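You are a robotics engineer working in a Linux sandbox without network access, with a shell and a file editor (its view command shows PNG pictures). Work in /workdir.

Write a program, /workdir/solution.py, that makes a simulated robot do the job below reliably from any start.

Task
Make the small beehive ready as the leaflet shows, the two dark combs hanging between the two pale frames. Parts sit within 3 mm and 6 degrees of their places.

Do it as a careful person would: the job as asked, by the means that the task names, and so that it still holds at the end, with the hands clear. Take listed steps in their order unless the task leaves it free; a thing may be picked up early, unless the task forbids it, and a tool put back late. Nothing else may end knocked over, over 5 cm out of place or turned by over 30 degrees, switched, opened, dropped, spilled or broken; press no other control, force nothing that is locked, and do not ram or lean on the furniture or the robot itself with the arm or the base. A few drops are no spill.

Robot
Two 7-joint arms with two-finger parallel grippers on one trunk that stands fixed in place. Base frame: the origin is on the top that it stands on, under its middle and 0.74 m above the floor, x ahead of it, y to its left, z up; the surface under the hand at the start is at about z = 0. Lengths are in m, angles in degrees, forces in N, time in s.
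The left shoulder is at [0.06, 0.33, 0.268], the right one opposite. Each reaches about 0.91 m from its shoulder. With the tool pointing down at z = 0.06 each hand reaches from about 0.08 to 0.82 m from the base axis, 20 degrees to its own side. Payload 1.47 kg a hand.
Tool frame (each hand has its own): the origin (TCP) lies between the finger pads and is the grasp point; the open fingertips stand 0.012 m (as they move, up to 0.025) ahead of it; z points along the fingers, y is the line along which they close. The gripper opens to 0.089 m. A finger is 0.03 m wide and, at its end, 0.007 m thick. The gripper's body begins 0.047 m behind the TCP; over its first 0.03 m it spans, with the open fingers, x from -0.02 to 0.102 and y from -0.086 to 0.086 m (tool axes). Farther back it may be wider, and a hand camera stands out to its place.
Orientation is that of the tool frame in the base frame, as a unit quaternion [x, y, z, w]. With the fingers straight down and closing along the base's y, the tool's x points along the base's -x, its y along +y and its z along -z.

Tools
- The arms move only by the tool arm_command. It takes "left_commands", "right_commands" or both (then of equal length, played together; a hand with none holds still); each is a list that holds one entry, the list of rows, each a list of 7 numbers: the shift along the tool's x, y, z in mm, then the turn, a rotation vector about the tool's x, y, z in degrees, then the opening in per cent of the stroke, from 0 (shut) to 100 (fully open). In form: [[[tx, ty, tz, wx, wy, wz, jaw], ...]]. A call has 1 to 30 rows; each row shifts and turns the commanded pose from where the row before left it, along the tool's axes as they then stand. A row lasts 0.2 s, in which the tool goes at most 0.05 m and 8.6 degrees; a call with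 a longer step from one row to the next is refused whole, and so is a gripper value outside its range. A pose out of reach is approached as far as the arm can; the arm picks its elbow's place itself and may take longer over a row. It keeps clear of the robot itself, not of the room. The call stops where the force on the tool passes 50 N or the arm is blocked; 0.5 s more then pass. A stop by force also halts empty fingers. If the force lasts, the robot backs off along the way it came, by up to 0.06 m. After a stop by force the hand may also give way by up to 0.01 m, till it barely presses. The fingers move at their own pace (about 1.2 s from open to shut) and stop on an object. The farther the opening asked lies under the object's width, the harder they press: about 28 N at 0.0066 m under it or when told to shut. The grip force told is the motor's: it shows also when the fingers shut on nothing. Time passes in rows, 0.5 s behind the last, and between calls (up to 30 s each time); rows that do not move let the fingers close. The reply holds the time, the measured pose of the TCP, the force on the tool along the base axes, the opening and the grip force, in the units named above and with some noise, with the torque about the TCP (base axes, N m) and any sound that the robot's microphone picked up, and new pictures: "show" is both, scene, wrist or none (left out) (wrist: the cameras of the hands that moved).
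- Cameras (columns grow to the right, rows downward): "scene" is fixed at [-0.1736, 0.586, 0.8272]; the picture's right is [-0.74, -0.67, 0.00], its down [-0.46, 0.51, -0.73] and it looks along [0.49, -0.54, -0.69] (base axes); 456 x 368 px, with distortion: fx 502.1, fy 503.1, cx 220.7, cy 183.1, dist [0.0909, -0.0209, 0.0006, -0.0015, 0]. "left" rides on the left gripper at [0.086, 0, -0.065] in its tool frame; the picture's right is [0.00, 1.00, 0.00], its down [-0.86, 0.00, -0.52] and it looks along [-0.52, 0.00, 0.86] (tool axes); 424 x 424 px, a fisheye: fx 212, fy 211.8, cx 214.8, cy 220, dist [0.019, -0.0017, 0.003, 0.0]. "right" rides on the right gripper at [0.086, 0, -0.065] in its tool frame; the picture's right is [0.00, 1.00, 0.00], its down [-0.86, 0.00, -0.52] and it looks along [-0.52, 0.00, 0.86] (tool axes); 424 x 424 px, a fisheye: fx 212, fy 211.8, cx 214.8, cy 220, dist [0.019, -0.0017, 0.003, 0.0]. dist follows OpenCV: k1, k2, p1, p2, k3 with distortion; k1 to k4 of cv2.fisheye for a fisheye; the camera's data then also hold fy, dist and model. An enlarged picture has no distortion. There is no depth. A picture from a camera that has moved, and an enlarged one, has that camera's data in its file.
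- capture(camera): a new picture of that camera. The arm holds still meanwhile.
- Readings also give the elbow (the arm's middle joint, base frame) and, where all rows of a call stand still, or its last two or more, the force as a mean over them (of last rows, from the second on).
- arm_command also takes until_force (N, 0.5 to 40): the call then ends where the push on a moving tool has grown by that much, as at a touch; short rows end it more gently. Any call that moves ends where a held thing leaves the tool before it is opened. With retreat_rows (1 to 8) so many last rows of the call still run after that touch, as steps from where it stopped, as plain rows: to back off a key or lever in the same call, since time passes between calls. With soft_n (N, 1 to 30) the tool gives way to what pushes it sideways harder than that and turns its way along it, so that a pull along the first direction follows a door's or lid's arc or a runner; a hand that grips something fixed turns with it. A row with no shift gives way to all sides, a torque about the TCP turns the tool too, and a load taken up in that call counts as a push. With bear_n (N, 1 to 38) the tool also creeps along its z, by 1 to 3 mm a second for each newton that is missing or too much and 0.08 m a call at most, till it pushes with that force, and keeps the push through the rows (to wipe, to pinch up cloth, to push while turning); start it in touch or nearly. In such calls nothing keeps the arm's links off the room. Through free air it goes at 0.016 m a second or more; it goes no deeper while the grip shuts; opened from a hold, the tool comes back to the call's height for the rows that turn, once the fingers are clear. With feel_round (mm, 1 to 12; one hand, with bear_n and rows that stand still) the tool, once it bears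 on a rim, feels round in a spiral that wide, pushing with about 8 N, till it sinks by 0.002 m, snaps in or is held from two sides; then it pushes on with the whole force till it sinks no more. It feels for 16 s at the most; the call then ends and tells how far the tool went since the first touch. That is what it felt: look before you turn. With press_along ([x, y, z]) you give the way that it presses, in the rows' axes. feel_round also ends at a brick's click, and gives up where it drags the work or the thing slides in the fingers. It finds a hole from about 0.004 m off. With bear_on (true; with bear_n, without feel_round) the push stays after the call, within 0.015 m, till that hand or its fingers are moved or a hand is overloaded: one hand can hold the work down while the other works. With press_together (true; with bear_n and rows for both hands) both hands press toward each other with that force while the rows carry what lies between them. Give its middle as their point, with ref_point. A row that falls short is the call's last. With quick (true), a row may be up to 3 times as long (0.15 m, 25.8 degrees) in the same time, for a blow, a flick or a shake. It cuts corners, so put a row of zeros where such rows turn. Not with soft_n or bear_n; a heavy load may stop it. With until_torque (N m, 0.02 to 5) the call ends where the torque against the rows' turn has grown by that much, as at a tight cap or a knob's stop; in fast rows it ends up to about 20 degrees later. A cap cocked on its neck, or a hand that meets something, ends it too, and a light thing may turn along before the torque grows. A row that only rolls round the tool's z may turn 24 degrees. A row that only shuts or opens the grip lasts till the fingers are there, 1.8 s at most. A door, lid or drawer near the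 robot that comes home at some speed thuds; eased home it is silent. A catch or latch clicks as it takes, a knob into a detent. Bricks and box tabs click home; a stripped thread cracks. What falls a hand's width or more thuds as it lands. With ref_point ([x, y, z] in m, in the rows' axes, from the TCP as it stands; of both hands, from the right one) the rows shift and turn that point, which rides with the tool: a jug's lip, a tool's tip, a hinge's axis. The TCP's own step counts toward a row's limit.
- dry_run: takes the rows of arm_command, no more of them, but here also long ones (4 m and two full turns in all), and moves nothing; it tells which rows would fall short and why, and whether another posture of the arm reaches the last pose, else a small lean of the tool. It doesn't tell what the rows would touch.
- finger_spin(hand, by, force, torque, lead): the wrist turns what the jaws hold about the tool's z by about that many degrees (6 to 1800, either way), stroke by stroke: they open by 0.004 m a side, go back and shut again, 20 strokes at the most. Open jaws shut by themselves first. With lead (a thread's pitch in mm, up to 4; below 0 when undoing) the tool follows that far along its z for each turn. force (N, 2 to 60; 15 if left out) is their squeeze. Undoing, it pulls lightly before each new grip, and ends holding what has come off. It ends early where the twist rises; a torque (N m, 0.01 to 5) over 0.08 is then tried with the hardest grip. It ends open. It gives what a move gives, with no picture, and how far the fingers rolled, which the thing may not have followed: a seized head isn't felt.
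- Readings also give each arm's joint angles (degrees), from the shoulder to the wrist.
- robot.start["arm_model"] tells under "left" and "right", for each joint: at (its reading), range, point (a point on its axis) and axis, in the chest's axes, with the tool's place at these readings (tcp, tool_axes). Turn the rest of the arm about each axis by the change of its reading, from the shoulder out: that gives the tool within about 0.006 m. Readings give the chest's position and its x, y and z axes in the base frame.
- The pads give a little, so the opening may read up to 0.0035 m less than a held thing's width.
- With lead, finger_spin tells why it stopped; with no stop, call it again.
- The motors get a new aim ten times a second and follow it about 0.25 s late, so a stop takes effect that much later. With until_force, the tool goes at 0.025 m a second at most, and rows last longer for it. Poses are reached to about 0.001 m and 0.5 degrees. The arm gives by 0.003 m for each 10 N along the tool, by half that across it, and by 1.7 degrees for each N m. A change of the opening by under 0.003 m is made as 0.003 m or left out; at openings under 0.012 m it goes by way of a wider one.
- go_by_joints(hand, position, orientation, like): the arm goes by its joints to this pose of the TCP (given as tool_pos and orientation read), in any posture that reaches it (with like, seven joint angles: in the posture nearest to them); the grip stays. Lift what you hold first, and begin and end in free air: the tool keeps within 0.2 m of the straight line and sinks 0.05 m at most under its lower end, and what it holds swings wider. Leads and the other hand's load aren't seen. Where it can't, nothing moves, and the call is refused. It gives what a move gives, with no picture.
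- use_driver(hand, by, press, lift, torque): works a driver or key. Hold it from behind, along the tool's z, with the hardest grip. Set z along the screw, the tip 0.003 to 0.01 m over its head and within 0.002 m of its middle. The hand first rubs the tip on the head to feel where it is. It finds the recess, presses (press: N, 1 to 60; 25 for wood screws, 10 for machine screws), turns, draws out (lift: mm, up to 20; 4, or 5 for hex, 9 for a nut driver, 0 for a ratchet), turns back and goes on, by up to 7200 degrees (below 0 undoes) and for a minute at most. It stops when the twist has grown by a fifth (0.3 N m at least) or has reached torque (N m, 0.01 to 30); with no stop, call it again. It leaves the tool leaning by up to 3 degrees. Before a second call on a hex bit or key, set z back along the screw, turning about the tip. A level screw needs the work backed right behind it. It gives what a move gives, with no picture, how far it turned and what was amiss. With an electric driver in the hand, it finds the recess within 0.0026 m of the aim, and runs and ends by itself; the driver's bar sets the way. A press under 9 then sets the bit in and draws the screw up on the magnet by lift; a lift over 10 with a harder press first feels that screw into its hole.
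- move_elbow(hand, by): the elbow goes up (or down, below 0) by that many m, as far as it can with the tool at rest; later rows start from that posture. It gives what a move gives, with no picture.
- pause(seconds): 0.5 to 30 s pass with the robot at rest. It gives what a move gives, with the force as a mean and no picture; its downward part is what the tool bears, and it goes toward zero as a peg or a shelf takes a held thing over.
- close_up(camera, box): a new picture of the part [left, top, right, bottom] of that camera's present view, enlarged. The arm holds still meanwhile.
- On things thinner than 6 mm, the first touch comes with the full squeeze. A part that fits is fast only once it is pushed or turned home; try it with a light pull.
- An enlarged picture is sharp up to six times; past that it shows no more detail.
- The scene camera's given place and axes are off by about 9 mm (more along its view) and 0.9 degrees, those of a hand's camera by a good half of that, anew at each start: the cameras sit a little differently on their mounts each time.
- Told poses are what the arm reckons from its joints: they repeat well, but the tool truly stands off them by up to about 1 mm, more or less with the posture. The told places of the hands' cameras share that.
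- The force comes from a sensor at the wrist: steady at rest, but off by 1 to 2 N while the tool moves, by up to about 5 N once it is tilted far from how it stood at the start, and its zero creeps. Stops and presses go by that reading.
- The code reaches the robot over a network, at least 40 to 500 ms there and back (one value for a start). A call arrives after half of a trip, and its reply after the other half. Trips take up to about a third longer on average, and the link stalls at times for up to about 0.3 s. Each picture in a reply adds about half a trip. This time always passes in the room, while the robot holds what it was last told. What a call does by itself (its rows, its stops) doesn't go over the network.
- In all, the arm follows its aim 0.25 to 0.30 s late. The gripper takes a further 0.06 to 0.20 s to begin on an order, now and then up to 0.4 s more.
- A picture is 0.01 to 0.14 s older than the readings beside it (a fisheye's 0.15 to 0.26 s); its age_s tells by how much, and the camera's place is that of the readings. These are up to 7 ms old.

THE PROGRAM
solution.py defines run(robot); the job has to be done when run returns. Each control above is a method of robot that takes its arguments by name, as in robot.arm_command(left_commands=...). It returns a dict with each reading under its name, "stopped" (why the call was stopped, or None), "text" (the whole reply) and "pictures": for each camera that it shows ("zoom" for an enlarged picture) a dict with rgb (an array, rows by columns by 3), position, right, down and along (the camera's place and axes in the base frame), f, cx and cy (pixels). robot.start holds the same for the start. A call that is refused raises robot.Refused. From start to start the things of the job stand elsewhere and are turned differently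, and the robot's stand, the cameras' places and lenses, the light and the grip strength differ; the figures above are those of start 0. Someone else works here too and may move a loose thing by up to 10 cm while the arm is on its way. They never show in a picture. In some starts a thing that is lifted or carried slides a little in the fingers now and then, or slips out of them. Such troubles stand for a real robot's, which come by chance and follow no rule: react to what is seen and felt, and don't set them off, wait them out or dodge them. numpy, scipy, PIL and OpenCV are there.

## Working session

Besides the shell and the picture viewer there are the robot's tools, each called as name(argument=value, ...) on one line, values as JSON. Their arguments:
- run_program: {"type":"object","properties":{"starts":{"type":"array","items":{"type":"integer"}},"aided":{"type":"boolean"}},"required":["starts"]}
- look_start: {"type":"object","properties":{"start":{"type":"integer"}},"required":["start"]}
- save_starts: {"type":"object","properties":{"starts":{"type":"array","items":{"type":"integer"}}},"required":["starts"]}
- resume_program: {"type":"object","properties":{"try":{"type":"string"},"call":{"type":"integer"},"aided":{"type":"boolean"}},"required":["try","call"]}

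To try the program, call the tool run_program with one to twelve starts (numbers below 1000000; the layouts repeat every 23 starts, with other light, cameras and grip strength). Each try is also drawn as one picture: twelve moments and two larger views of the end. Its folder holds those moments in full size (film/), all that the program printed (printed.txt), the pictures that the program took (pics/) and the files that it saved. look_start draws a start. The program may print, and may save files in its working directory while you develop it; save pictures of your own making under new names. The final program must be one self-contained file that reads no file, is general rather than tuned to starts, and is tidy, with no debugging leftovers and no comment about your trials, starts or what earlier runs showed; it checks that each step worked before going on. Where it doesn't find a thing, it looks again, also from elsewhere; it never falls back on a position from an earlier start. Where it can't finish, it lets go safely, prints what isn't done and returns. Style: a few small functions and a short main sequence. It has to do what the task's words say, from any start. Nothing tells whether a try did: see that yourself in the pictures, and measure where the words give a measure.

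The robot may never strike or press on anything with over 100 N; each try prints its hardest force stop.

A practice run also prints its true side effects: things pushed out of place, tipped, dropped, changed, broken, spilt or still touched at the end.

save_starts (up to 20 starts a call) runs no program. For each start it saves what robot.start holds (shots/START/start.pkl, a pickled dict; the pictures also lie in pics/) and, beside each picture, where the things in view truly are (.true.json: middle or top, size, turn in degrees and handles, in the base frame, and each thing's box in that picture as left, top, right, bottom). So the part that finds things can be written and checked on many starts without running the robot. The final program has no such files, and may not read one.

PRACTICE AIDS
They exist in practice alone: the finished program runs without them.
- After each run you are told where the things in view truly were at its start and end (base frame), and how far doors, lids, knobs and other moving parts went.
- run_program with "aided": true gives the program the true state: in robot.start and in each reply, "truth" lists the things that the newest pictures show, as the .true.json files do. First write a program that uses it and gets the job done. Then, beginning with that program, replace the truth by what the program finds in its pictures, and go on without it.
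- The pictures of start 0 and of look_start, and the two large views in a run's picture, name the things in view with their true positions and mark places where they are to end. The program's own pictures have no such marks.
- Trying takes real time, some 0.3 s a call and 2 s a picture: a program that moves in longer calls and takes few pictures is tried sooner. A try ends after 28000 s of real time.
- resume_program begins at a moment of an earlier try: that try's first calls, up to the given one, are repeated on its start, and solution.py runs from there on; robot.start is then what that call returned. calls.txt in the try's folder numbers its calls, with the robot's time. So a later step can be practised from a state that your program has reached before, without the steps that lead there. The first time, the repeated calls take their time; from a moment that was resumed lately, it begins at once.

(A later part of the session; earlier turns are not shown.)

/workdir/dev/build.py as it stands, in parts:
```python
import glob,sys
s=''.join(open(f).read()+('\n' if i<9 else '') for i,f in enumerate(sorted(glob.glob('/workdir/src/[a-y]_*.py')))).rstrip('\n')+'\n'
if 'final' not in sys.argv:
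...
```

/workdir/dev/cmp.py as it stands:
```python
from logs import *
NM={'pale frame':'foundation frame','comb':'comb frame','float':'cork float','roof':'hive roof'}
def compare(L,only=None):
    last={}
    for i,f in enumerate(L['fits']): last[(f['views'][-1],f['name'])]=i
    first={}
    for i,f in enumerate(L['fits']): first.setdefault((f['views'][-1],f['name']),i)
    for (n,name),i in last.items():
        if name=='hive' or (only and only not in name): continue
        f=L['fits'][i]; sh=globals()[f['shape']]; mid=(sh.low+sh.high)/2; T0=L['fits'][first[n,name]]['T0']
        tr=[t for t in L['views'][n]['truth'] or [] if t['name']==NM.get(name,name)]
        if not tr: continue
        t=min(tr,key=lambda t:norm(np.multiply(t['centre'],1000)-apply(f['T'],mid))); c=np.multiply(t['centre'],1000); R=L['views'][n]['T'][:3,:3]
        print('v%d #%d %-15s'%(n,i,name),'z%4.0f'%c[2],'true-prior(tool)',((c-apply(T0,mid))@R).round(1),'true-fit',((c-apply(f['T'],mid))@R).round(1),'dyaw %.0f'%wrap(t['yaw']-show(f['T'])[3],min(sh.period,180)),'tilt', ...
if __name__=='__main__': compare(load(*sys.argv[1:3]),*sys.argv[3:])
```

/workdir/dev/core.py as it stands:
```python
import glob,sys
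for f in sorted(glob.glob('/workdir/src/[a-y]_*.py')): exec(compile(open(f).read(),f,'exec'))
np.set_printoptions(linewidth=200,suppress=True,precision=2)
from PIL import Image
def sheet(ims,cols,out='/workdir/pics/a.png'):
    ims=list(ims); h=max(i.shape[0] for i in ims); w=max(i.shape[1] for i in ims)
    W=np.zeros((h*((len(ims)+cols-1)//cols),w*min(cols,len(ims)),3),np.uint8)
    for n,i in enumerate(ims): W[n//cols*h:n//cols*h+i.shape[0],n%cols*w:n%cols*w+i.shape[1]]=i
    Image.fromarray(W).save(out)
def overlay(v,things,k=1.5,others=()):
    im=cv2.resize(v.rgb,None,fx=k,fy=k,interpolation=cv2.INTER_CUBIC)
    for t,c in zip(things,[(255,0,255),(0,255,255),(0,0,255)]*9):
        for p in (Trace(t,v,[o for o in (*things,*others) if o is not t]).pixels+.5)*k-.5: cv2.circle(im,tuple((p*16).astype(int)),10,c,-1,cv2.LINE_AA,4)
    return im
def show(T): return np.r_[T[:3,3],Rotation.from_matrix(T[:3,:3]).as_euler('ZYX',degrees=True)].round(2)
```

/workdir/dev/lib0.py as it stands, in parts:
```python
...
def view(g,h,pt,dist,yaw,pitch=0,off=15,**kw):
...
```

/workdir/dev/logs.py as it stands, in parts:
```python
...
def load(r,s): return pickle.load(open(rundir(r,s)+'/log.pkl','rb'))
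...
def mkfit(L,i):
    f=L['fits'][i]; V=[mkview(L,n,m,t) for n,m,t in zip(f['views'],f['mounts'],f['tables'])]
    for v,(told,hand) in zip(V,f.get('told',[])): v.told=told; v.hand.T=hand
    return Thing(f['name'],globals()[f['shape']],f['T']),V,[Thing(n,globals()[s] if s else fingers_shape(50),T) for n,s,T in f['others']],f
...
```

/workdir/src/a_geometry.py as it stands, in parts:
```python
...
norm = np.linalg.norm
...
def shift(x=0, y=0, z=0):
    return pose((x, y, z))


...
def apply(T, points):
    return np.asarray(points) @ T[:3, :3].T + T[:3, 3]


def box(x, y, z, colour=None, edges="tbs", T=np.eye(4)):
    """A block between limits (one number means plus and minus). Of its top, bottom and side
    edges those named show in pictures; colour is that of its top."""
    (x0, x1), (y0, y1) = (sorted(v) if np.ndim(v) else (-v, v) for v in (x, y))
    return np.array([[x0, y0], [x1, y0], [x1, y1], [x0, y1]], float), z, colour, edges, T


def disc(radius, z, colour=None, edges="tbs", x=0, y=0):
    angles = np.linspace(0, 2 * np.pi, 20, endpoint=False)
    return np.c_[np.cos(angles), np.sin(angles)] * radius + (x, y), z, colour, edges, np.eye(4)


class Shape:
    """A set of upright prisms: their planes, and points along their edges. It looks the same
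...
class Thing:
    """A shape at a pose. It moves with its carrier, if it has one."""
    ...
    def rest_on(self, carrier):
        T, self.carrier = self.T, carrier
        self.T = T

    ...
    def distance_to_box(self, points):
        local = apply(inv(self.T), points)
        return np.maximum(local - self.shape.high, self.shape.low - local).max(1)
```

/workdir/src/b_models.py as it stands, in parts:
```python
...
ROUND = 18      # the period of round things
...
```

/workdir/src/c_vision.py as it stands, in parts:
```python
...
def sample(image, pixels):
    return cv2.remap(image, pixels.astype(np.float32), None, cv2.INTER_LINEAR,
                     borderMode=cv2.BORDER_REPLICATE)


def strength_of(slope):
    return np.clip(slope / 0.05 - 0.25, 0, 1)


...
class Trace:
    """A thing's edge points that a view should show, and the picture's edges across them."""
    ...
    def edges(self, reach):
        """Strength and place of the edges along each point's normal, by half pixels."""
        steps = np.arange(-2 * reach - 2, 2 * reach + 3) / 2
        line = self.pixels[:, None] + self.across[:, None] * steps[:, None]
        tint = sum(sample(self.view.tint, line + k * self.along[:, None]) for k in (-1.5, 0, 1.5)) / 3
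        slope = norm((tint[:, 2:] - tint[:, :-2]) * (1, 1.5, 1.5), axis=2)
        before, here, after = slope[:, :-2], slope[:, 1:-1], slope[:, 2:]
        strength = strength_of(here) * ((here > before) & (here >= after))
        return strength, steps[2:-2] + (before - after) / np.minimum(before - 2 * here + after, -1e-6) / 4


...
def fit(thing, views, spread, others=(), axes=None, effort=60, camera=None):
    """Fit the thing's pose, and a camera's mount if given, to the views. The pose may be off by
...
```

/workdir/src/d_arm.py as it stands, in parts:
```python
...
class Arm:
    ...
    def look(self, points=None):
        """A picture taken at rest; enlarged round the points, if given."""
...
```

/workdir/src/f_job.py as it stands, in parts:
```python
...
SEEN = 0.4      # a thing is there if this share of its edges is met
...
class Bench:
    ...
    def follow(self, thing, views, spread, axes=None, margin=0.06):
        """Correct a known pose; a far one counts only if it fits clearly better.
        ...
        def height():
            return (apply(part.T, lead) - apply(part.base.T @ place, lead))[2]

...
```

```bash
cd /workdir/dev; cat > bench.py <<'E'
"""refit logged measurements and compare with the truth"""
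from logs import *
import collections
NM={'pale frame':'foundation frame','comb':'comb frame','float':'cork float','roof':'hive roof'}
def cases(runs,only=None):
    for d in runs:
        L=pickle.load(open(d+'/log.pkl','rb')); last={}; first={}
        for i,f in enumerate(L['fits']):
            last[(f['views'][-1],f['name'])]=i; first.setdefault((f['views'][-1],f['name']),i)
        for (n,name),i in last.items():
            f=L['fits'][first[n,name]]
            if name in('hive','stocked holder','leaflet','cage stand') or len(f['views'])>2 or (only and not any(o in name for o in only)): continue
            if L['views'][n]['picture'].get('model')=='fisheye': continue
            tr=[t for t in L['views'][n]['truth'] or [] if t['name']==NM.get(name,name)]
            if not tr: continue
            sh=globals()[f['shape']]; t=min(tr,key=lambda t:norm(np.multiply(t['centre'],1000)-apply(f['T0'],sh.middle))); c=np.multiply(t['centre'],1000)
            if norm(c-apply(f['T0'],sh.middle))>4: continue
            kind='held' if f['axes'] is not None else 'check' if tuple(f['spread'])==(.6,)*6 else 'take'
            if name=='crown board' and np.allclose(f['spread'][3:5],0): kind='base'
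            if name=='feeder trough' and np.allclose(f['spread'][3:5],0): kind='base'
            if kind=='held': kind+='2' if len(f['views'])==2 else '1'
            g=L['fits'][i]; yield d,L,first[n,name],g['spread'],kind,c,t
def evaluate(runs,only=None,effort=0):
    res=collections.defaultdict(list)
    for d,L,i,spread,kind,c,t in cases(runs,only):
        th,V,O,f=mkfit(L,i)
        fit(th,V,np.minimum(spread,.6),O,f['axes'],25); q=fit(th,V,spread,O,f['axes'],0); T1=th.T
        R=L['views'][f['views'][-1]]['T'][:3,:3]; e1=(c-th.middle)@R; q2=q; e2=e1
        if effort:
            th.T=f['T0']; fit(th,V,spread,O,f['axes'],effort); q2=fit(th,V,spread,O,f['axes'],0); e2=(c-th.middle)@R
        res[th.name,kind].append([*e1,q,*e2,q2])
    for k in sorted(res):
        a=np.array(res[k]); a=a[~np.isnan(a).any(1)]
        print('%-15s %-6s n=%3d'%(*k,len(a)),'mean',a[:,:3].mean(0).round(1),'sd',a[:,:3].std(0).round(1),'share %.2f min %.2f'%(a[:,3].mean(),a[:,3].min()),
              *(('| far mean',a[:,4:7].mean(0).round(1),'sd',a[:,4:7].std(0).round(1),'gain max %.2f'%(a[:,7]-a[:,3]).max(),'n>3mm %d'%(norm(a[:,4:7],axis=1)>3).sum()) if effort else ()),flush=True)
RUNS=sorted(glob.glob('/workdir/runs/025_*'))
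if __name__=='__main__': evaluate(RUNS,sys.argv[1:],int(os.environ.get('E',0)))
E
export OMP_NUM_THREADS=1; time E=100 python3 bench.py
```

```text
comb            check  n= 24 mean [-0.1  0.2  0.6] sd [0.8 0.6 0.5] share 0.71 min 0.62 | far mean [-1.2  0.3  4.6] sd [1.5 1.  2.7] gain max 0.13 n>3mm 19
comb            held1  n= 27 mean [0.2 0.1 0. ] sd [1.1 0.5 1. ] share 0.76 min 0.67 | far mean [-0.8  0.2  1. ] sd [1.1 0.5 1.1] gain max 0.08 n>3mm 3
comb            held2  n= 24 mean [ 0.6  0.2 -0.2] sd [0.6 0.5 0.4] share 0.71 min 0.57 | far mean [ 0.7  0.2 -0.3] sd [0.7 0.5 0.4] gain max 0.01 n>3mm 0
comb            take   n= 48 mean [-0.1  0.   0.3] sd [0.6 0.4 0.4] share 0.74 min 0.60 | far mean [-0.   0.   0.2] sd [0.6 0.4 0.3] gain max 0.11 n>3mm 0
crown board     base   n= 45 mean [-0.9  0.4 -0.1] sd [1.  0.7 0.6] share 0.72 min 0.46 | far mean [-0.9  0.5 -0.1] sd [0.9 0.7 0.5] gain max 0.05 n>3mm 1
crown board     check  n= 10 mean [-0.5  0.1 -0.2] sd [0.5 0.7 0.4] share 0.77 min 0.68 | far mean [-0.5  0.1 -0.2] sd [0.5 0.7 0.4] gain max 0.01 n>3mm 0
crown board     held1  n= 33 mean [-0.8  0.7  0.5] sd [0.5 0.8 0.4] share 0.59 min 0.49 | far mean [-0.9  0.6  0.5] sd [0.6 0.8 0.4] gain max 0.03 n>3mm 1
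crown board     held2  n= 11 mean [-0.6  0.2  0.3] sd [0.4 0.6 0.5] share 0.73 min 0.58 | far mean [-0.6  0.2  0.3] sd [0.4 0.6 0.5] gain max 0.00 n>3mm 0
crown board     take   n= 21 mean [-0.2  0.3 -0.4] sd [0.7 0.7 0.4] share 0.81 min 0.70 | far mean [-0.2  0.3 -0.4] sd [0.7 0.6 0.4] gain max 0.00 n>3mm 0
entrance slide  check  n= 30 mean [-0.1  0.2  0.2] sd [0.7 0.5 0.6] share 0.76 min 0.63 | far mean [-0.2  0.2  0.4] sd [0.9 0.6 0.7] gain max 0.08 n>3mm 0
entrance slide  held1  n= 35 mean [-0.1 -0.  -0.1] sd [1.7 0.7 1. ] share 0.74 min 0.64 | far mean [-0.2 -0.   0.3] sd [1.1 0.6 0.7] gain max 0.08 n>3mm 0
entrance slide  held2  n= 11 mean [0.3 0.3 0.1] sd [0.9 0.8 0.8] share 0.70 min 0.65 | far mean [ 0.9  0.4 -0.3] sd [1.1 0.7 0.9] gain max 0.10 n>3mm 1
entrance slide  take   n= 21 mean [ 0.2  0.3 -0.1] sd [1.  0.6 1.7] share 0.75 min 0.56 | far mean [ 0.2  0.3 -0.1] sd [1.  0.6 1.7] gain max 0.01 n>3mm 3
feed bung       check  n=  8 mean [-0.7  0.1  1.8] sd [0.6 0.6 0.4] share 0.68 min 0.62 | far mean [-0.7  0.1  1.8] sd [0.7 0.6 0.4] gain max 0.02 n>3mm 1
feed bung       held1  n= 13 mean [-0.5  0.2  1.3] sd [0.4 0.6 0.5] share 0.60 min 0.54 | far mean [-0.4  0.2  1.3] sd [0.4 0.6 0.5] gain max 0.01 n>3mm 0
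feed bung       held2  n= 12 mean [-0.2  0.2  1.2] sd [0.5 0.7 0.4] share 0.62 min 0.54 | far mean [-0.1  0.2  1.2] sd [0.5 0.7 0.4] gain max 0.01 n>3mm 0
feed bung       take   n= 31 mean [-1.   0.3  2.1] sd [0.6 0.5 0.6] share 0.72 min 0.60 | far mean [-1.   0.3  2.1] sd [0.6 0.5 0.6] gain max 0.03 n>3mm 6
feeder trough   base   n= 48 mean [-0.6  0.1  0.5] sd [0.7 0.6 0.4] share 0.67 min 0.49 | far mean [-0.6 -0.1  0.6] sd [0.8 1.1 0.4] gain max 0.05 n>3mm 1
feeder trough   check  n= 12 mean [-0.7  0.2  0.7] sd [0.8 0.5 0.3] share 0.63 min 0.54 | far mean [-0.7  0.1  0.7] sd [0.8 0.5 0.5] gain max 0.02 n>3mm 0
feeder trough   held1  n= 12 mean [-0.4  0.1  1.2] sd [0.7 0.5 0.5] share 0.65 min 0.57 | far mean [-0.4  0.1  1.2] sd [0.7 0.5 0.5] gain max 0.00 n>3mm 0
feeder trough   held2  n= 12 mean [-0.4  0.2  0.8] sd [0.5 0.4 0.6] share 0.61 min 0.49 | far mean [-0.4  0.2  0.8] sd [0.5 0.4 0.6] gain max 0.01 n>3mm 0
feeder trough   take   n= 25 mean [-0.2  0.4  0.4] sd [0.5 0.6 0.3] share 0.66 min 0.55 | far mean [-0.2  0.4  0.4] sd [0.5 0.6 0.3] gain max 0.00 n>3mm 0
float           check  n= 24 mean [-1.1  0.1  2.7] sd [0.6 0.6 0.5] share 0.79 min 0.71 | far mean [-1.7  0.1  3.7] sd [0.5 0.6 0.7] gain max 0.07 n>3mm 24
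float           held1  n= 24 mean [-0.3  0.1  1. ] sd [0.6 0.4 0.5] share 0.74 min 0.63 | far mean [-0.2  0.2  1. ] sd [0.7 0.5 0.6] gain max 0.06 n>3mm 0
float           held2  n= 24 mean [-0.3  0.3  0.9] sd [0.6 0.5 0.5] share 0.71 min 0.51 | far mean [-0.3  0.3  0.9] sd [0.4 0.5 0.6] gain max 0.15 n>3mm 0
float           take   n= 50 mean [-0.6  0.3  1.4] sd [0.7 0.5 0.5] share 0.71 min 0.63 | far mean [-0.6  0.3  1.3] sd [0.6 0.5 0.5] gain max 0.01 n>3mm 1
pale frame      check  n= 28 mean [-0.9  0.1  1.5] sd [0.6 0.6 0.5] share 0.76 min 0.65 | far mean [-2.4  0.2  4.9] sd [1.4 0.6 1.4] gain max 0.18 n>3mm 28
pale frame      held1  n= 38 mean [-1.3  0.2  1.1] sd [0.9 0.6 0.8] share 0.71 min 0.58 | far mean [-1.6  0.2  1.7] sd [1.5 0.6 1.3] gain max 0.14 n>3mm 15
pale frame      held2  n= 24 mean [0.1 0.3 0.3] sd [0.6 0.7 0.6] share 0.67 min 0.52 | far mean [0.1 0.2 0.3] sd [0.6 0.7 0.8] gain max 0.01 n>3mm 0
pale frame      take   n= 49 mean [-0.5  0.2  0.9] sd [0.7 0.4 0.5] share 0.73 min 0.55 | far mean [-0.4  0.2  0.8] sd [0.8 0.4 0.5] gain max 0.05 n>3mm 1
queen cage      check  n=  9 mean [-0.6  0.7  1.5] sd [0.5 0.5 0.3] share 0.77 min 0.72 | far mean [-0.4  0.7  1.3] sd [0.5 0.5 0.4] gain max 0.02 n>3mm 0
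queen cage      held1  n=  9 mean [0.5 0.8 0.4] sd [0.5 0.6 0.6] share 0.66 min 0.62 | far mean [ 2.6  0.7 -1. ] sd [2.1 0.7 2. ] gain max 0.01 n>3mm 4
queen cage      held2  n= 10 mean [0.9 0.8 0.3] sd [1.1 0.7 0.6] share 0.66 min 0.59 | far mean [ 3.1  0.8 -1.2] sd [1.5 0.7 1.2] gain max 0.11 n>3mm 7
queen cage      take   n= 22 mean [0.2 0.3 0.6] sd [0.8 0.5 0.6] share 0.68 min 0.59 | far mean [0.1 0.3 0.5] sd [0.8 0.5 0.7] gain max 0.01 n>3mm 0
queen excluder  check  n= 12 mean [-0.3  0.3  0.5] sd [0.8 1.1 0.4] share 0.78 min 0.64 | far mean [-0.6  0.1  1.4] sd [1.1 1.1 1.9] gain max 0.03 n>3mm 3
queen excluder  held1  n= 13 mean [0.1 0.3 0.5] sd [0.8 0.7 0.5] share 0.73 min 0.58 | far mean [-0.9  0.3  1.3] sd [1.  0.7 1. ] gain max 0.05 n>3mm 2
queen excluder  held2  n= 12 mean [-0.1  0.3  0.7] sd [0.5 0.6 0.4] share 0.71 min 0.56 | far mean [-0.1  0.2  1. ] sd [0.6 0.6 1.4] gain max 0.02 n>3mm 2
queen excluder  take   n= 24 mean [-0.2  0.2  0.2] sd [0.6 0.5 0.3] share 0.76 min 0.70 | far mean [-0.1  0.2  0.1] sd [0.6 0.5 0.2] gain max 0.02 n>3mm 0
roof            check  n=  9 mean [-0.1  0.3 -0.2] sd [0.7 0.6 0.6] share 0.82 min 0.73 | far mean [-0.1  0.3 -0.2] sd [0.7 0.6 0.6] gain max 0.01 n>3mm 0
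roof            held1  n=  9 mean [-0.3  0.5  1.6] sd [0.6 0.7 0.3] share 0.75 min 0.68 | far mean [-0.3  0.5  1.6] sd [0.6 0.7 0.3] gain max 0.00 n>3mm 0
roof            held2  n=  9 mean [-0.3  0.5  1.4] sd [0.6 0.8 0.5] share 0.70 min 0.66 | far mean [-0.3  0.4  1.4] sd [0.6 0.8 0.5] gain max 0.00 n>3mm 0
roof            take   n= 18 mean [ 0.1  0.1 -0.3] sd [0.6 0.9 0.5] share 0.82 min 0.69 | far mean [ 0.1  0.1 -0.3] sd [0.7 0.9 0.6] gain max 0.01 n>3mm 0
real	5m5.613s
user	5m1.048s
sys	0m10.897s
```

```bash
cd /workdir/dev; cat > tune.py <<'E'
"""cached cases for quick refits"""
from bench import *
import core
def collect(only,runs=RUNS,every=1):
    out=[]
    for k,(d,L,i,spread,kind,c,t) in enumerate(cases(runs,only)):
        if k%every: continue
        th,V,O,f=mkfit(L,i); fit(th,V,np.minimum(spread,.6),O,f['axes'],25); fit(th,V,spread,O,f['axes'],0)
        for v in V: v.__dict__.pop('ridges',None)
        O=[o for o in O if o.distance_to_box(th.points).min()<100]
        out.append((th,V,O,f['axes'],spread,kind,c,L['views'][f['views'][-1]]['T'][:3,:3],th.T))
    return out
def score(C,shape=None,verbose=True,rounds=2):
    res=collections.defaultdict(list)
    for th,V,O,axes,spread,kind,c,R,T in C:
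        t=Thing('x',shape or th.shape,T)
        for _ in range(rounds): q=fit(t,V,spread,O,axes,0)
        res[th.name,kind].append([*(c-t.middle)@R,q])
    if verbose:
      for k in sorted(res):
        a=np.array(res[k]); a=a[~np.isnan(a).any(1)]; print('  %-15s %-6s n=%3d'%(*k,len(a)),'mean',a[:,:3].mean(0).round(1),'sd',a[:,:3].std(0).round(1),'share %.2f min %.2f'%(a[:,3].mean(),a[:,3].min()),flush=True)
    a=np.concatenate(list(res.values())); a=a[~np.isnan(a).any(1)]
    return np.sqrt((a[:,:3]**2).sum(1).mean()).round(2),a[:,3].mean().round(3)
def edges2(self, reach):
        steps = np.arange(-2 * reach - 2, 2 * reach + 3) / 2
        line = self.pixels[:, None] + self.across[:, None] * steps[:, None]
        tint = sum(sample(self.view.tint, line + k * self.along[:, None]) for k in (-1.5, 0, 1.5)) / 3
        slope = norm((tint[:, 2:] - tint[:, :-2]) * (1, 1.5, 1.5), axis=2)
        strength = strength_of(slope[:, 1:-1]) * ((slope[:, 1:-1] > slope[:, :-2]) & (slope[:, 1:-1] >= slope[:, 2:]))
        linear = np.log(slope + 1e-6) + GAMMA*tint[:, 1:-1, 0]
        before, here, after = linear[:, :-2], linear[:, 1:-1], linear[:, 2:]
        return strength, steps[2:-2] + ((before - after) / np.minimum(before - 2 * here + after, -1e-6) / 4).clip(-1.5,1.5)
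if __name__=='__main__':
    C=collect(sys.argv[1:],every=2); print(score(C)); Trace.edges=edges2
    for GAMMA in (1,2): print(GAMMA,score(C))
E
export OMP_NUM_THREADS=1; (python3 tune.py pale comb float > /tmp/a.txt &  python3 tune.py bung cage trough crown excl > /tmp/b.txt; wait); cat /tmp/a.txt; grep -v "^  " /tmp/b.txt
```

```text
  comb            check  n= 13 mean [-0.1  0.2  0.6] sd [0.8 0.6 0.6] share 0.71 min 0.63
  comb            held1  n= 14 mean [0.  0.1 0.2] sd [1.2 0.3 1.2] share 0.76 min 0.67
  comb            held2  n= 10 mean [ 0.6  0.  -0.3] sd [0.6 0.6 0.4] share 0.72 min 0.61
  comb            take   n= 24 mean [0.  0.  0.2] sd [0.6 0.4 0.4] share 0.74 min 0.63
  float           check  n= 12 mean [-1.3 -0.1  3. ] sd [0.7 0.5 0.6] share 0.81 min 0.74
  float           held1  n= 12 mean [-0.3  0.2  1.3] sd [0.4 0.5 0.4] share 0.72 min 0.62
  float           held2  n= 12 mean [-0.3  0.3  0.7] sd [0.5 0.4 0.4] share 0.72 min 0.60
  float           take   n= 25 mean [-0.7  0.3  1.4] sd [0.6 0.5 0.5] share 0.70 min 0.64
  pale frame      check  n= 14 mean [-0.9  0.1  1.6] sd [0.6 0.5 0.5] share 0.75 min 0.67
  pale frame      held1  n= 19 mean [-1.5  0.1  1.3] sd [1.  0.5 0.9] share 0.72 min 0.61
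  pale frame      held2  n= 13 mean [0.4 0.4 0. ] sd [0.5 0.5 0.5] share 0.65 min 0.52
  pale frame      take   n= 24 mean [-0.4  0.2  0.9] sd [0.6 0.4 0.3] share 0.72 min 0.55
(np.float64(1.75), np.float64(0.725))
  comb            check  n= 13 mean [-0.1  0.2  0.4] sd [0.8 0.6 0.5] share 0.69 min 0.59
  comb            held1  n= 14 mean [0.3 0.1 0. ] sd [1.1 0.3 1.2] share 0.77 min 0.69
  comb            held2  n= 10 mean [ 0.7 -0.  -0.3] sd [0.6 0.6 0.4] share 0.73 min 0.62
  comb            take   n= 24 mean [0.  0.  0.2] sd [0.5 0.4 0.4] share 0.76 min 0.66
  float           check  n= 12 mean [-1.  -0.1  2.2] sd [0.7 0.5 0.6] share 0.82 min 0.76
  float           held1  n= 12 mean [-0.3  0.2  1.2] sd [0.4 0.5 0.4] share 0.73 min 0.63
  float           held2  n= 12 mean [-0.2  0.3  0.8] sd [0.5 0.4 0.3] share 0.73 min 0.63
  float           take   n= 25 mean [-0.6  0.3  1.2] sd [0.6 0.5 0.4] share 0.71 min 0.64
  pale frame      check  n= 14 mean [-0.7  0.2  1.4] sd [0.6 0.5 0.5] share 0.85 min 0.74
  pale frame      held1  n= 19 mean [-0.8  0.1  0.7] sd [0.9 0.5 0.7] share 0.74 min 0.64
  pale frame      held2  n= 13 mean [ 0.6  0.4 -0.2] sd [0.5 0.5 0.5] share 0.67 min 0.52
  pale frame      take   n= 24 mean [-0.4  0.2  0.8] sd [0.6 0.4 0.3] share 0.74 min 0.58
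1 (np.float64(1.5), np.float64(0.744))
  comb            check  n= 13 mean [-0.1  0.2  0.4] sd [0.8 0.7 0.5] share 0.69 min 0.58
  comb            held1  n= 14 mean [ 0.5  0.1 -0.1] sd [1.1 0.3 1.2] share 0.76 min 0.69
  comb            held2  n= 10 mean [ 0.8 -0.  -0.4] sd [0.5 0.6 0.4] share 0.72 min 0.62
  comb            take   n= 24 mean [0.1 0.  0.2] sd [0.5 0.4 0.4] share 0.77 min 0.66
  float           check  n= 12 mean [-0.7 -0.1  1.5] sd [0.7 0.5 0.5] share 0.79 min 0.74
  float           held1  n= 12 mean [-0.2  0.2  1.1] sd [0.4 0.5 0.5] share 0.72 min 0.61
  float           held2  n= 12 mean [-0.2  0.3  0.9] sd [0.4 0.4 0.3] share 0.71 min 0.58
  float           take   n= 25 mean [-0.6  0.3  1.2] sd [0.6 0.5 0.4] share 0.70 min 0.64
  pale frame      check  n= 14 mean [-0.6  0.2  1. ] sd [0.6 0.5 0.5] share 0.86 min 0.80
  pale frame      held1  n= 19 mean [-0.2  0.1  0.2] sd [0.8 0.5 0.6] share 0.75 min 0.63
  pale frame      held2  n= 13 mean [ 0.7  0.4 -0.4] sd [0.4 0.6 0.5] share 0.67 min 0.52
  pale frame      take   n= 24 mean [-0.4  0.2  0.8] sd [0.6 0.4 0.3] share 0.72 min 0.59
2 (np.float64(1.36), np.float64(0.738))
(np.float64(1.51), np.float64(0.691))
1 (np.float64(1.47), np.float64(0.728))
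2 (np.float64(1.49), np.float64(0.729))
```

```bash
cd /workdir; python3 - <<'E'
def sub(f,a,b):
    s=open(f).read(); assert s.count(a)==1,(f,a,s.count(a)); open(f,'w').write(s.replace(a,b))
sub('src/c_vision.py','''        before, here, after = slope[:, :-2], slope[:, 1:-1], slope[:, 2:]
        strength = strength_of(here) * ((here > before) & (here >= after))
        return strength, steps[2:-2] + (before - after) / np.minimum(before - 2 * here + after, -1e-6) / 4
''','''        strength = strength_of(slope[:, 1:-1]) * (slope[:, 1:-1] >= np.maximum(slope[:, :-2], slope[:, 2:]))
        peaks = np.log(slope + 1e-6) + 1.5 * tint[:, 1:-1, 0]     # a logarithm moves edges to their dark side
        before, here, after = peaks[:, :-2], peaks[:, 1:-1], peaks[:, 2:]
        beside = (before - after) / np.minimum(before - 2 * here + after, -1e-6) / 4
        return strength, steps[2:-2] + beside.clip(-1.5, 1.5)
''')
E
cd dev; cat > tune2.py <<'E'
from tune import *
M={
'pale':([8.9,56.5,77.8,8,48],lambda p:Shape(box(p[0],p[1],(p[2],88),'pale'),box(p[3],p[4],(0,p[2])),period=180),[.15,.3,.4,.4,.5]),
'comb':([8.9,56.5,77.8,8,48],lambda p:Shape(box(p[0],p[1],(p[2],88),'pale'),box(p[3],p[4],(0,p[2])),period=180),[.15,.3,.4,.4,.5]),
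'float':([18.9,9.8,6,89,5],lambda p:Shape(box(p[0],p[0],(0,p[1]),"cork"),disc(p[2],(p[1],p[3])),disc(p[4],(p[3],90),"cork","t"),period=90),[.2,.3,.1,.3,.15]),
'bung':([12.5,5.5,18,17.7,16,20],lambda p:Shape(disc(p[0],(0,p[1])),disc(p[2],(p[1],p[3])),disc(p[4],(p[3],p[5]),"cork","t"),density=1,period=ROUND),[.3,.4,.2,.4,.25,.3]),
'cage':([7,38,12,52,10],lambda p:Shape(disc(p[0],(0,p[1])),disc(p[2],(p[1],p[3])),disc(p[4],(p[3],54),"yellow","t"),density=1,period=ROUND),[.3,.5,.2,.4,.25]),
'roof':([135,80,35,133,78,59,9.5],lambda p:Shape(box(p[0],p[1],(p[2],37),"metal"),box(p[3],p[4],(0,p[2])),box(p[5],p[6],(37,57),"red"),period=180),[.3,.3,.4,.5,.5,.4,.25]),
}
for name in sys.argv[1:]:
    p,make,st=M[name]; p=np.array(p,float); C=collect([name],every=3 if name in('pale','comb','float') else 1 if name=='cage' else 2)
    def J(p): e,q=score(C,make(p),False,2); return q-0.1*e
    print(name,score(C,make(p))); best=J(p)
    for rnd in range(2):
        for i in range(len(p)):
            for sg in (1,-1):
                moved=False
                while True:
                    q=p.copy(); q[i]+=sg*st[i]; j=J(q)
                    if j>best+.001: best,p,moved=j,q,True
                    else: break
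                if moved: break
    print(name,p,score(C,make(p)),flush=True)
E
export OMP_NUM_THREADS=1; time (python3 tune2.py pale comb roof > /tmp/a.txt &  python3 tune2.py float bung cage > /tmp/b.txt; wait); cat /tmp/a.txt /tmp/b.txt | sed 's/np.float64//g'
```

```text
  pale frame      check  n= 10 mean [-1.1  0.2  1.2] sd [0.6 0.5 0.4] share 0.87 min 0.80
  pale frame      held1  n= 13 mean [-0.4  0.2  0.2] sd [0.8 0.5 0.8] share 0.75 min 0.62
  pale frame      held2  n=  7 mean [ 0.5  0.3 -0.2] sd [0.3 0.8 0.4] share 0.67 min 0.52
  pale frame      take   n= 17 mean [-0.4  0.2  0.6] sd [0.6 0.4 0.3] share 0.74 min 0.63
pale ((1.37), (0.761))
  pale frame      check  n= 10 mean [-1.1  0.2  1.2] sd [0.6 0.5 0.4] share 0.87 min 0.76
  pale frame      held1  n= 13 mean [-0.4  0.2  0.1] sd [0.5 0.5 0.6] share 0.81 min 0.69
  pale frame      held2  n=  7 mean [0.1 0.3 0.1] sd [0.3 0.8 0.4] share 0.68 min 0.52
  pale frame      take   n= 17 mean [-0.5  0.2  0.6] sd [0.6 0.4 0.3] share 0.74 min 0.60
pale [ 8.9 56.5 79.   8.  47.5] ((1.28), (0.779))
  comb            check  n=  9 mean [0.  0.1 0.3] sd [0.6 0.4 0.3] share 0.70 min 0.62
  comb            held1  n=  8 mean [ 0.6  0.2 -0.3] sd [0.8 0.5 0.6] share 0.77 min 0.68
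  comb            held2  n=  9 mean [ 0.5  0.4 -0.1] sd [0.6 0.6 0.4] share 0.76 min 0.64
  comb            take   n= 15 mean [-0.1  0.   0.3] sd [0.6 0.4 0.3] share 0.75 min 0.66
comb ((1.01), (0.749))
  comb            check  n=  9 mean [-0.   0.1  0.3] sd [0.6 0.4 0.3] share 0.70 min 0.56
  comb            held1  n=  8 mean [ 0.6  0.2 -0.2] sd [0.8 0.5 0.6] share 0.77 min 0.66
  comb            held2  n=  9 mean [ 0.5  0.3 -0.1] sd [0.6 0.6 0.4] share 0.76 min 0.64
  comb            take   n= 15 mean [-0.1  0.   0.3] sd [0.6 0.3 0.3] share 0.77 min 0.65
comb [ 8.9 56.5 77.4  8.  48. ] ((1.0), (0.751))
  roof            check  n=  5 mean [0.  0.3 0. ] sd [0.6 0.7 0.3] share 0.83 min 0.73
  roof            held1  n=  4 mean [-0.2  0.3  1.1] sd [0.7 0.8 0.3] share 0.81 min 0.76
  roof            held2  n=  5 mean [-0.4  0.7  1.2] sd [0.4 0.8 0.4] share 0.75 min 0.74
  roof            take   n=  9 mean [ 0.2  0.1 -0.6] sd [0.5 0.9 0.4] share 0.82 min 0.75
roof ((1.38), (0.808))
  roof            check  n=  5 mean [ 0.2  0.3 -0.2] sd [0.5 0.7 0.2] share 0.85 min 0.81
  roof            held1  n=  4 mean [0.1 0.3 1.2] sd [0.8 0.8 0.3] share 0.82 min 0.78
  roof            held2  n=  5 mean [-0.3  0.7  1.2] sd [0.4 0.8 0.4] share 0.76 min 0.74
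  roof            take   n=  9 mean [ 0.5  0.1 -0.7] sd [0.5 0.9 0.4] share 0.84 min 0.77
roof [135.3  80.   35.  133.   78.   58.6   9.5] ((1.43), (0.824))
  float           check  n=  8 mean [-0.8 -0.2  1.8] sd [0.5 0.5 0.6] share 0.78 min 0.71
  float           held1  n=  9 mean [-0.4  0.2  1.2] sd [0.5 0.5 0.4] share 0.75 min 0.67
  float           held2  n=  7 mean [-0.2  0.3  1.1] sd [0.2 0.5 0.6] share 0.72 min 0.60
  float           take   n= 17 mean [-0.4  0.3  1. ] sd [0.7 0.5 0.4] share 0.72 min 0.60
float ((1.62), (0.735))
  float           check  n=  8 mean [-0.4 -0.2  0.8] sd [0.5 0.5 0.5] share 0.76 min 0.69
  float           held1  n=  9 mean [-0.2  0.2  0.9] sd [0.5 0.5 0.4] share 0.75 min 0.68
  float           held2  n=  7 mean [0.1 0.3 0.8] sd [0.3 0.5 0.5] share 0.72 min 0.60
  float           take   n= 17 mean [-0.2  0.3  0.6] sd [0.7 0.5 0.4] share 0.70 min 0.62
float [18.9  9.8  6.1 89.   5. ] ((1.19), (0.727))
  feed bung       check  n=  5 mean [-0.9 -0.1  1.9] sd [0.7 0.4 0.5] share 0.65 min 0.59
  feed bung       held1  n=  8 mean [-0.4  0.2  1.4] sd [0.2 0.7 0.4] share 0.60 min 0.55
  feed bung       held2  n=  4 mean [-0.5  0.2  1.7] sd [0.9 0.6 0.5] share 0.63 min 0.54
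  feed bung       take   n= 15 mean [-1.   0.3  2. ] sd [0.6 0.5 0.4] share 0.72 min 0.59
bung ((2.22), (0.667))
  feed bung       check  n=  5 mean [-0.1 -0.   0.3] sd [0.8 0.4 0.5] share 0.65 min 0.59
  feed bung       held1  n=  8 mean [0.2 0.2 0.8] sd [0.2 0.7 0.3] share 0.70 min 0.65
  feed bung       held2  n=  4 mean [0.1 0.3 1. ] sd [0.9 0.6 0.5] share 0.67 min 0.57
  feed bung       take   n= 15 mean [-0.2  0.3  0.6] sd [0.6 0.5 0.4] share 0.68 min 0.54
bung [12.8   5.5  18.2  17.7  16.25 19.7 ] ((1.2), (0.679))
  queen cage      check  n=  9 mean [-0.5  0.7  1.4] sd [0.5 0.5 0.4] share 0.80 min 0.76
  queen cage      held1  n=  9 mean [0.6 0.7 0.4] sd [0.5 0.6 0.7] share 0.72 min 0.68
  queen cage      held2  n= 10 mean [1.  0.8 0.3] sd [1.1 0.7 0.7] share 0.73 min 0.65
  queen cage      take   n= 22 mean [0.2 0.3 0.7] sd [0.8 0.5 0.5] share 0.69 min 0.57
cage ((1.59), (0.725))
  queen cage      check  n=  9 mean [-0.4  0.8  1.3] sd [0.6 0.5 0.3] share 0.79 min 0.75
  queen cage      held1  n=  9 mean [0.6 0.7 0.4] sd [0.6 0.6 0.8] share 0.78 min 0.74
  queen cage      held2  n= 10 mean [1.  0.7 0.3] sd [1.2 0.7 0.8] share 0.79 min 0.76
  queen cage      take   n= 22 mean [0.1 0.3 0.7] sd [0.8 0.5 0.5] share 0.72 min 0.61
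cage [ 7.  39.5 12.  52.  10. ] ((1.6), (0.76))
real	1m0.952s
user	1m54.105s
sys	0m1.065s
```

```bash
cd /workdir; cat > dev/ed.py <<'E'
def sub(f,a,b,n=1):
    f='/workdir/src/'+{'a':'a_geometry','b':'b_models','c':'c_vision','d':'d_arm','e':'e_plan','f':'f_job'}[f]+'.py'
    s=open(f).read(); assert s.count(a)==n,(f,a,s.count(a)); open(f,'w').write(s.replace(a,b))
E
cd dev; python3 - <<'E'
from ed import sub
sub('b','box(8.9, 56.5, (77.8, 88), colour), box(8, 48, (0, 77.8))','box(9, 56.6, (78.4, 88), colour), box(8, 47.7, (0, 78.4))')
sub('b','disc(6, (9.8, 89))','disc(6.1, (9.8, 89))')
sub('b','disc(12.5, (0, 5.5)), disc(18, (5.5, 17.7)), disc(16, (17.7, 20), "cork", "t")','disc(12.8, (0, 5.5)), disc(18.2, (5.5, 17.7)), disc(16.3, (17.7, 19.8), "cork", "t")')
sub('b','disc(7, (0, 38)), disc(12, (38, 52))','disc(7, (0, 39.5)), disc(12, (39.5, 52))')
sub('d','feel_round=6','feel_round=3')
sub('f','''        part.T = shift(z=-height()) @ part.T
        part.rest_on(part.base)
''','''        part.carrier, part.local = part.base, place
''')
sub('f','''        share, moved = self.follow(part, [arm.look(part.points)], (3, 3, 3, 2, 2, 2), margin=0.15)
        if share < SEEN - 0.05 or moved > 5:
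''','''        middle = part.middle
        share, _ = self.follow(part, [arm.look(part.points)], (3, 3, 3, 2, 2, 2), margin=0.25)
        if share < SEEN - 0.05 or norm(part.middle - middle) > 3.5:
''')
E
W=150 ./lg 25 12 590 631 'fit#[0-9]+ |hive'; python3 cmp.py 25 12 slide | head -12
```

```text
 594.0 r ar 20 5 [169.5 33.1 126.3 -117.7 11.7 179.5] gap 13.9 F [-0.7 -0.1 0.4] 
 595.1 fit#312* entrance slide [80] share 0.67 d [-0.1 -0.3 -0. -0.1 -0.1 -0.1] at [181.8 57.7 58. -27.7 0. -0.1] 
 595.1 fit#314* entrance slide [80] share 0.72 d [-1.4 -0.2 0.2 -0.3 -1. -0.4] at [181.7 57.1 58.6 -28. -0.1 0.7] 
 596.7 r ar 1 [171.9 38.8 122.1 -117.7 11.7 179.5] gap 13.9 F [-0.8 -0.3 0.3] 
 598.3 r ar 12 3 [172.8 39.5 117.9 -117.7 11.7 179.5] gap 13.9 F [-0.5 -0.3 1.] STOP row 5 (right hand): touch
 599.2 r ar 1 [172.6 39.3 121.9 -117.7 11.7 179.5] gap 13.9 F [-0.6 0. 0.3] 
 600.3 fit#320* entrance slide [81] share 0.71 d [-0.1 0.1 0.3 0. 0.1 -0.1] at [185. 63.8 53.5 -27.9 0. -0.2] 
 600.3 fit#322* entrance slide [81] share 0.72 d [-2.9 0.3 1.1 -0.2 -1.3 -0.2] at [184.4 62.6 54.9 -28. -0.2 1.3] 
 601.9 r ar 1 [171.4 39.7 122.9 -117.6 12.1 179.9] gap 13.9 F [-0.9 -0.2 0.5] 
 602.7 r ar 1 [171.3 39.9 122.9 -117.6 11.8 179.6] gap 13.9 F [-0.8 -0.2 0.5] 
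 604.5 r ar 13 3 [171.4 40.2 118. -117.7 11.7 179.5] gap 13.9 F [-0.6 -0.1 0.8] STOP row 6 (right hand): touch
 605.4 r ar 1 [171.2 40. 121.9 -117.7 11.7 179.5] gap 13.9 F [-0.8 -0.1 0.4] 
 606.5 fit#328* entrance slide [82] share 0.65 d [-0.2 0.3 -0.1 0. -0. -0.1] at [183.2 64.2 53.6 -27.9 0. -0.2] 
 606.5 fit#330* entrance slide [82] share 0.71 d [0.2 0.3 2.2 -0. 2.2 -0.1] at [182.5 62.7 55. -28. -0. -2.4] 
 608.2 r ar 1 [171.6 38.8 122.2 -117.7 11.7 179.5] gap 13.9 F [-0.7 0. 0.4] 
 609.0 r ar 1 [172.6 38.8 121.9 -117.7 11.7 179.5] gap 13.9 F [-0.8 0.1 0.3] 
 610.8 r ar 12 3 [172.8 38.7 117.9 -117.7 11.7 179.5] gap 13.9 F [-0.8 -0.1 0.9] STOP row 5 (right hand): touch
 611.8 r ar 1 [172.7 39. 122. -117.7 11.7 179.5] gap 13.9 F [-0.6 0. 0.4] 
 612.9 fit#336* entrance slide [83] share 0.72 d [-0.2 -0.5 -0.1 -0. 0.1 -0.1] at [184.9 62.7 53.6 -28. 0. -0.2] 
 612.9 fit#338* entrance slide [83] share 0.72 d [-2.9 -0.2 0.8 -0. -1.3 -0.2] at [184. 61.5 55. -28.1 0. 1.2] 
 614.7 r ar 1 [173.3 40.8 122.4 -117.7 12. 179.6] gap 13.9 F [-0.4 0.2 0.5] 
 617.9 r ar 13 3 [173.4 40.8 103.6 -117.7 12. 179.6] gap 13.9 F [-0.6 -0.1 0.6] 
 619.4 r ar 4 5 [173.4 40.9 85.1 -117.7 12.3 179.5] gap 13.9 F [0.4 1.5 1.] 
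 621.4 r ar 16 3 [173.4 41.1 79.7 -117.7 12.2 179.6] gap 13.9 F [-0.8 1.2 1.7] STOP row 7 (right hand): touch
 622.4 r ar 1 [173.3 40.6 79.3 -117.7 12. 179.6] gap 20.1 F [-0.7 -0.1 0.7] 
 624.1 r ar 5 [170.8 36.1 103.3 -117.7 12.2 179.6] gap 20.1 F [-0.6 -0.2 0.5] 
 625.8 r ar 5 [163.4 20.6 182.3 -117.7 12.2 179.5] gap 20.1 F [-0.7 0. 0.3] 
 628.7 fit#344* entrance slide [85] share 0.55 d [-0.6 -1.2 -0.3 0.5 -0.5 -0.2] at [185.8 65.6 11.4 -28. -0.2 1.1] 
 628.7 fit#346* entrance slide [85] share 0.77 d [-1.1 -1.7 1.3 4.4 -2.2 0.1] at [186.1 67.1 13.8 -27.7 0.1 5.3] 
 628.7 TROUBLE it does not sit right
 630.1 r ar 1 [163.5 20.7 182. -117.7 12.2 179.6] gap 25.8 F [-0.7 -0.2 0.4] 
v74 #284 entrance slide  z   5 true-prior(tool) [ 0.4  0.5 -2.1] true-fit [-0.6  0.3 -0.3] dyaw 0 tilt 71 share 0.86
v75 #289 entrance slide  z   5 true-prior(tool) [-0.6  0.3 -0.3] true-fit [-0.5  0.4 -0.5] dyaw 0 tilt 71 share 0.84
v76 #290 entrance slide  z 255 true-prior(tool) [-0.8 -0.9  0.1] true-fit [ 0.6 -0.9 -0.2] dyaw -0 tilt 31 share 0.70
v77 #295 entrance slide  z 255 true-prior(tool) [ 0.7 -0.8 -0.2] true-fit [ 0.6 -0.5  0. ] dyaw -0 tilt 31 share 0.65
v79 #307 entrance slide  z 185 true-prior(tool) [ 0.3  0.3 -0.1] true-fit [ 1.5 -0.1 -1.1] dyaw 0 tilt 0 share 0.71
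v80 #315 entrance slide  z  89 true-prior(tool) [ 1.7 -0.6 -1.4] true-fit [ 0.7 -0.2 -0.6] dyaw 0 tilt 1 share 0.72
v81 #323 entrance slide  z  84 true-prior(tool) [ 2.1 -0.1 -1.2] true-fit [ 0.1 -0.3  0.7] dyaw -0 tilt 1 share 0.74
v82 #331 entrance slide  z  84 true-prior(tool) [ 1.4 -0.3 -0.5] true-fit [ 1.  -0.5  1.2] dyaw -0 tilt 1 share 0.71
v83 #339 entrance slide  z  84 true-prior(tool) [ 1.2 -0.2 -0.6] true-fit [-0.9  0.   1. ] dyaw 0 tilt 1 share 0.72
v85 #347 entrance slide  z  42 true-prior(tool) [ 2.4 -0.4 -1. ] true-fit [ 0.6 -0.6  0.8] dyaw -0 tilt 2 share 0.77
v96 #372 entrance slide  z  42 true-prior(tool) [-0.  -0.8 -0.2] true-fit [-1.  -0.7  0.7] dyaw -0 tilt 2 share 0.86
v97 #377 entrance slide  z  42 true-prior(tool) [-1.1 -0.7  0.6] true-fit [-1.  -0.6  0.5] dyaw -0 tilt 2 share 0.78
```

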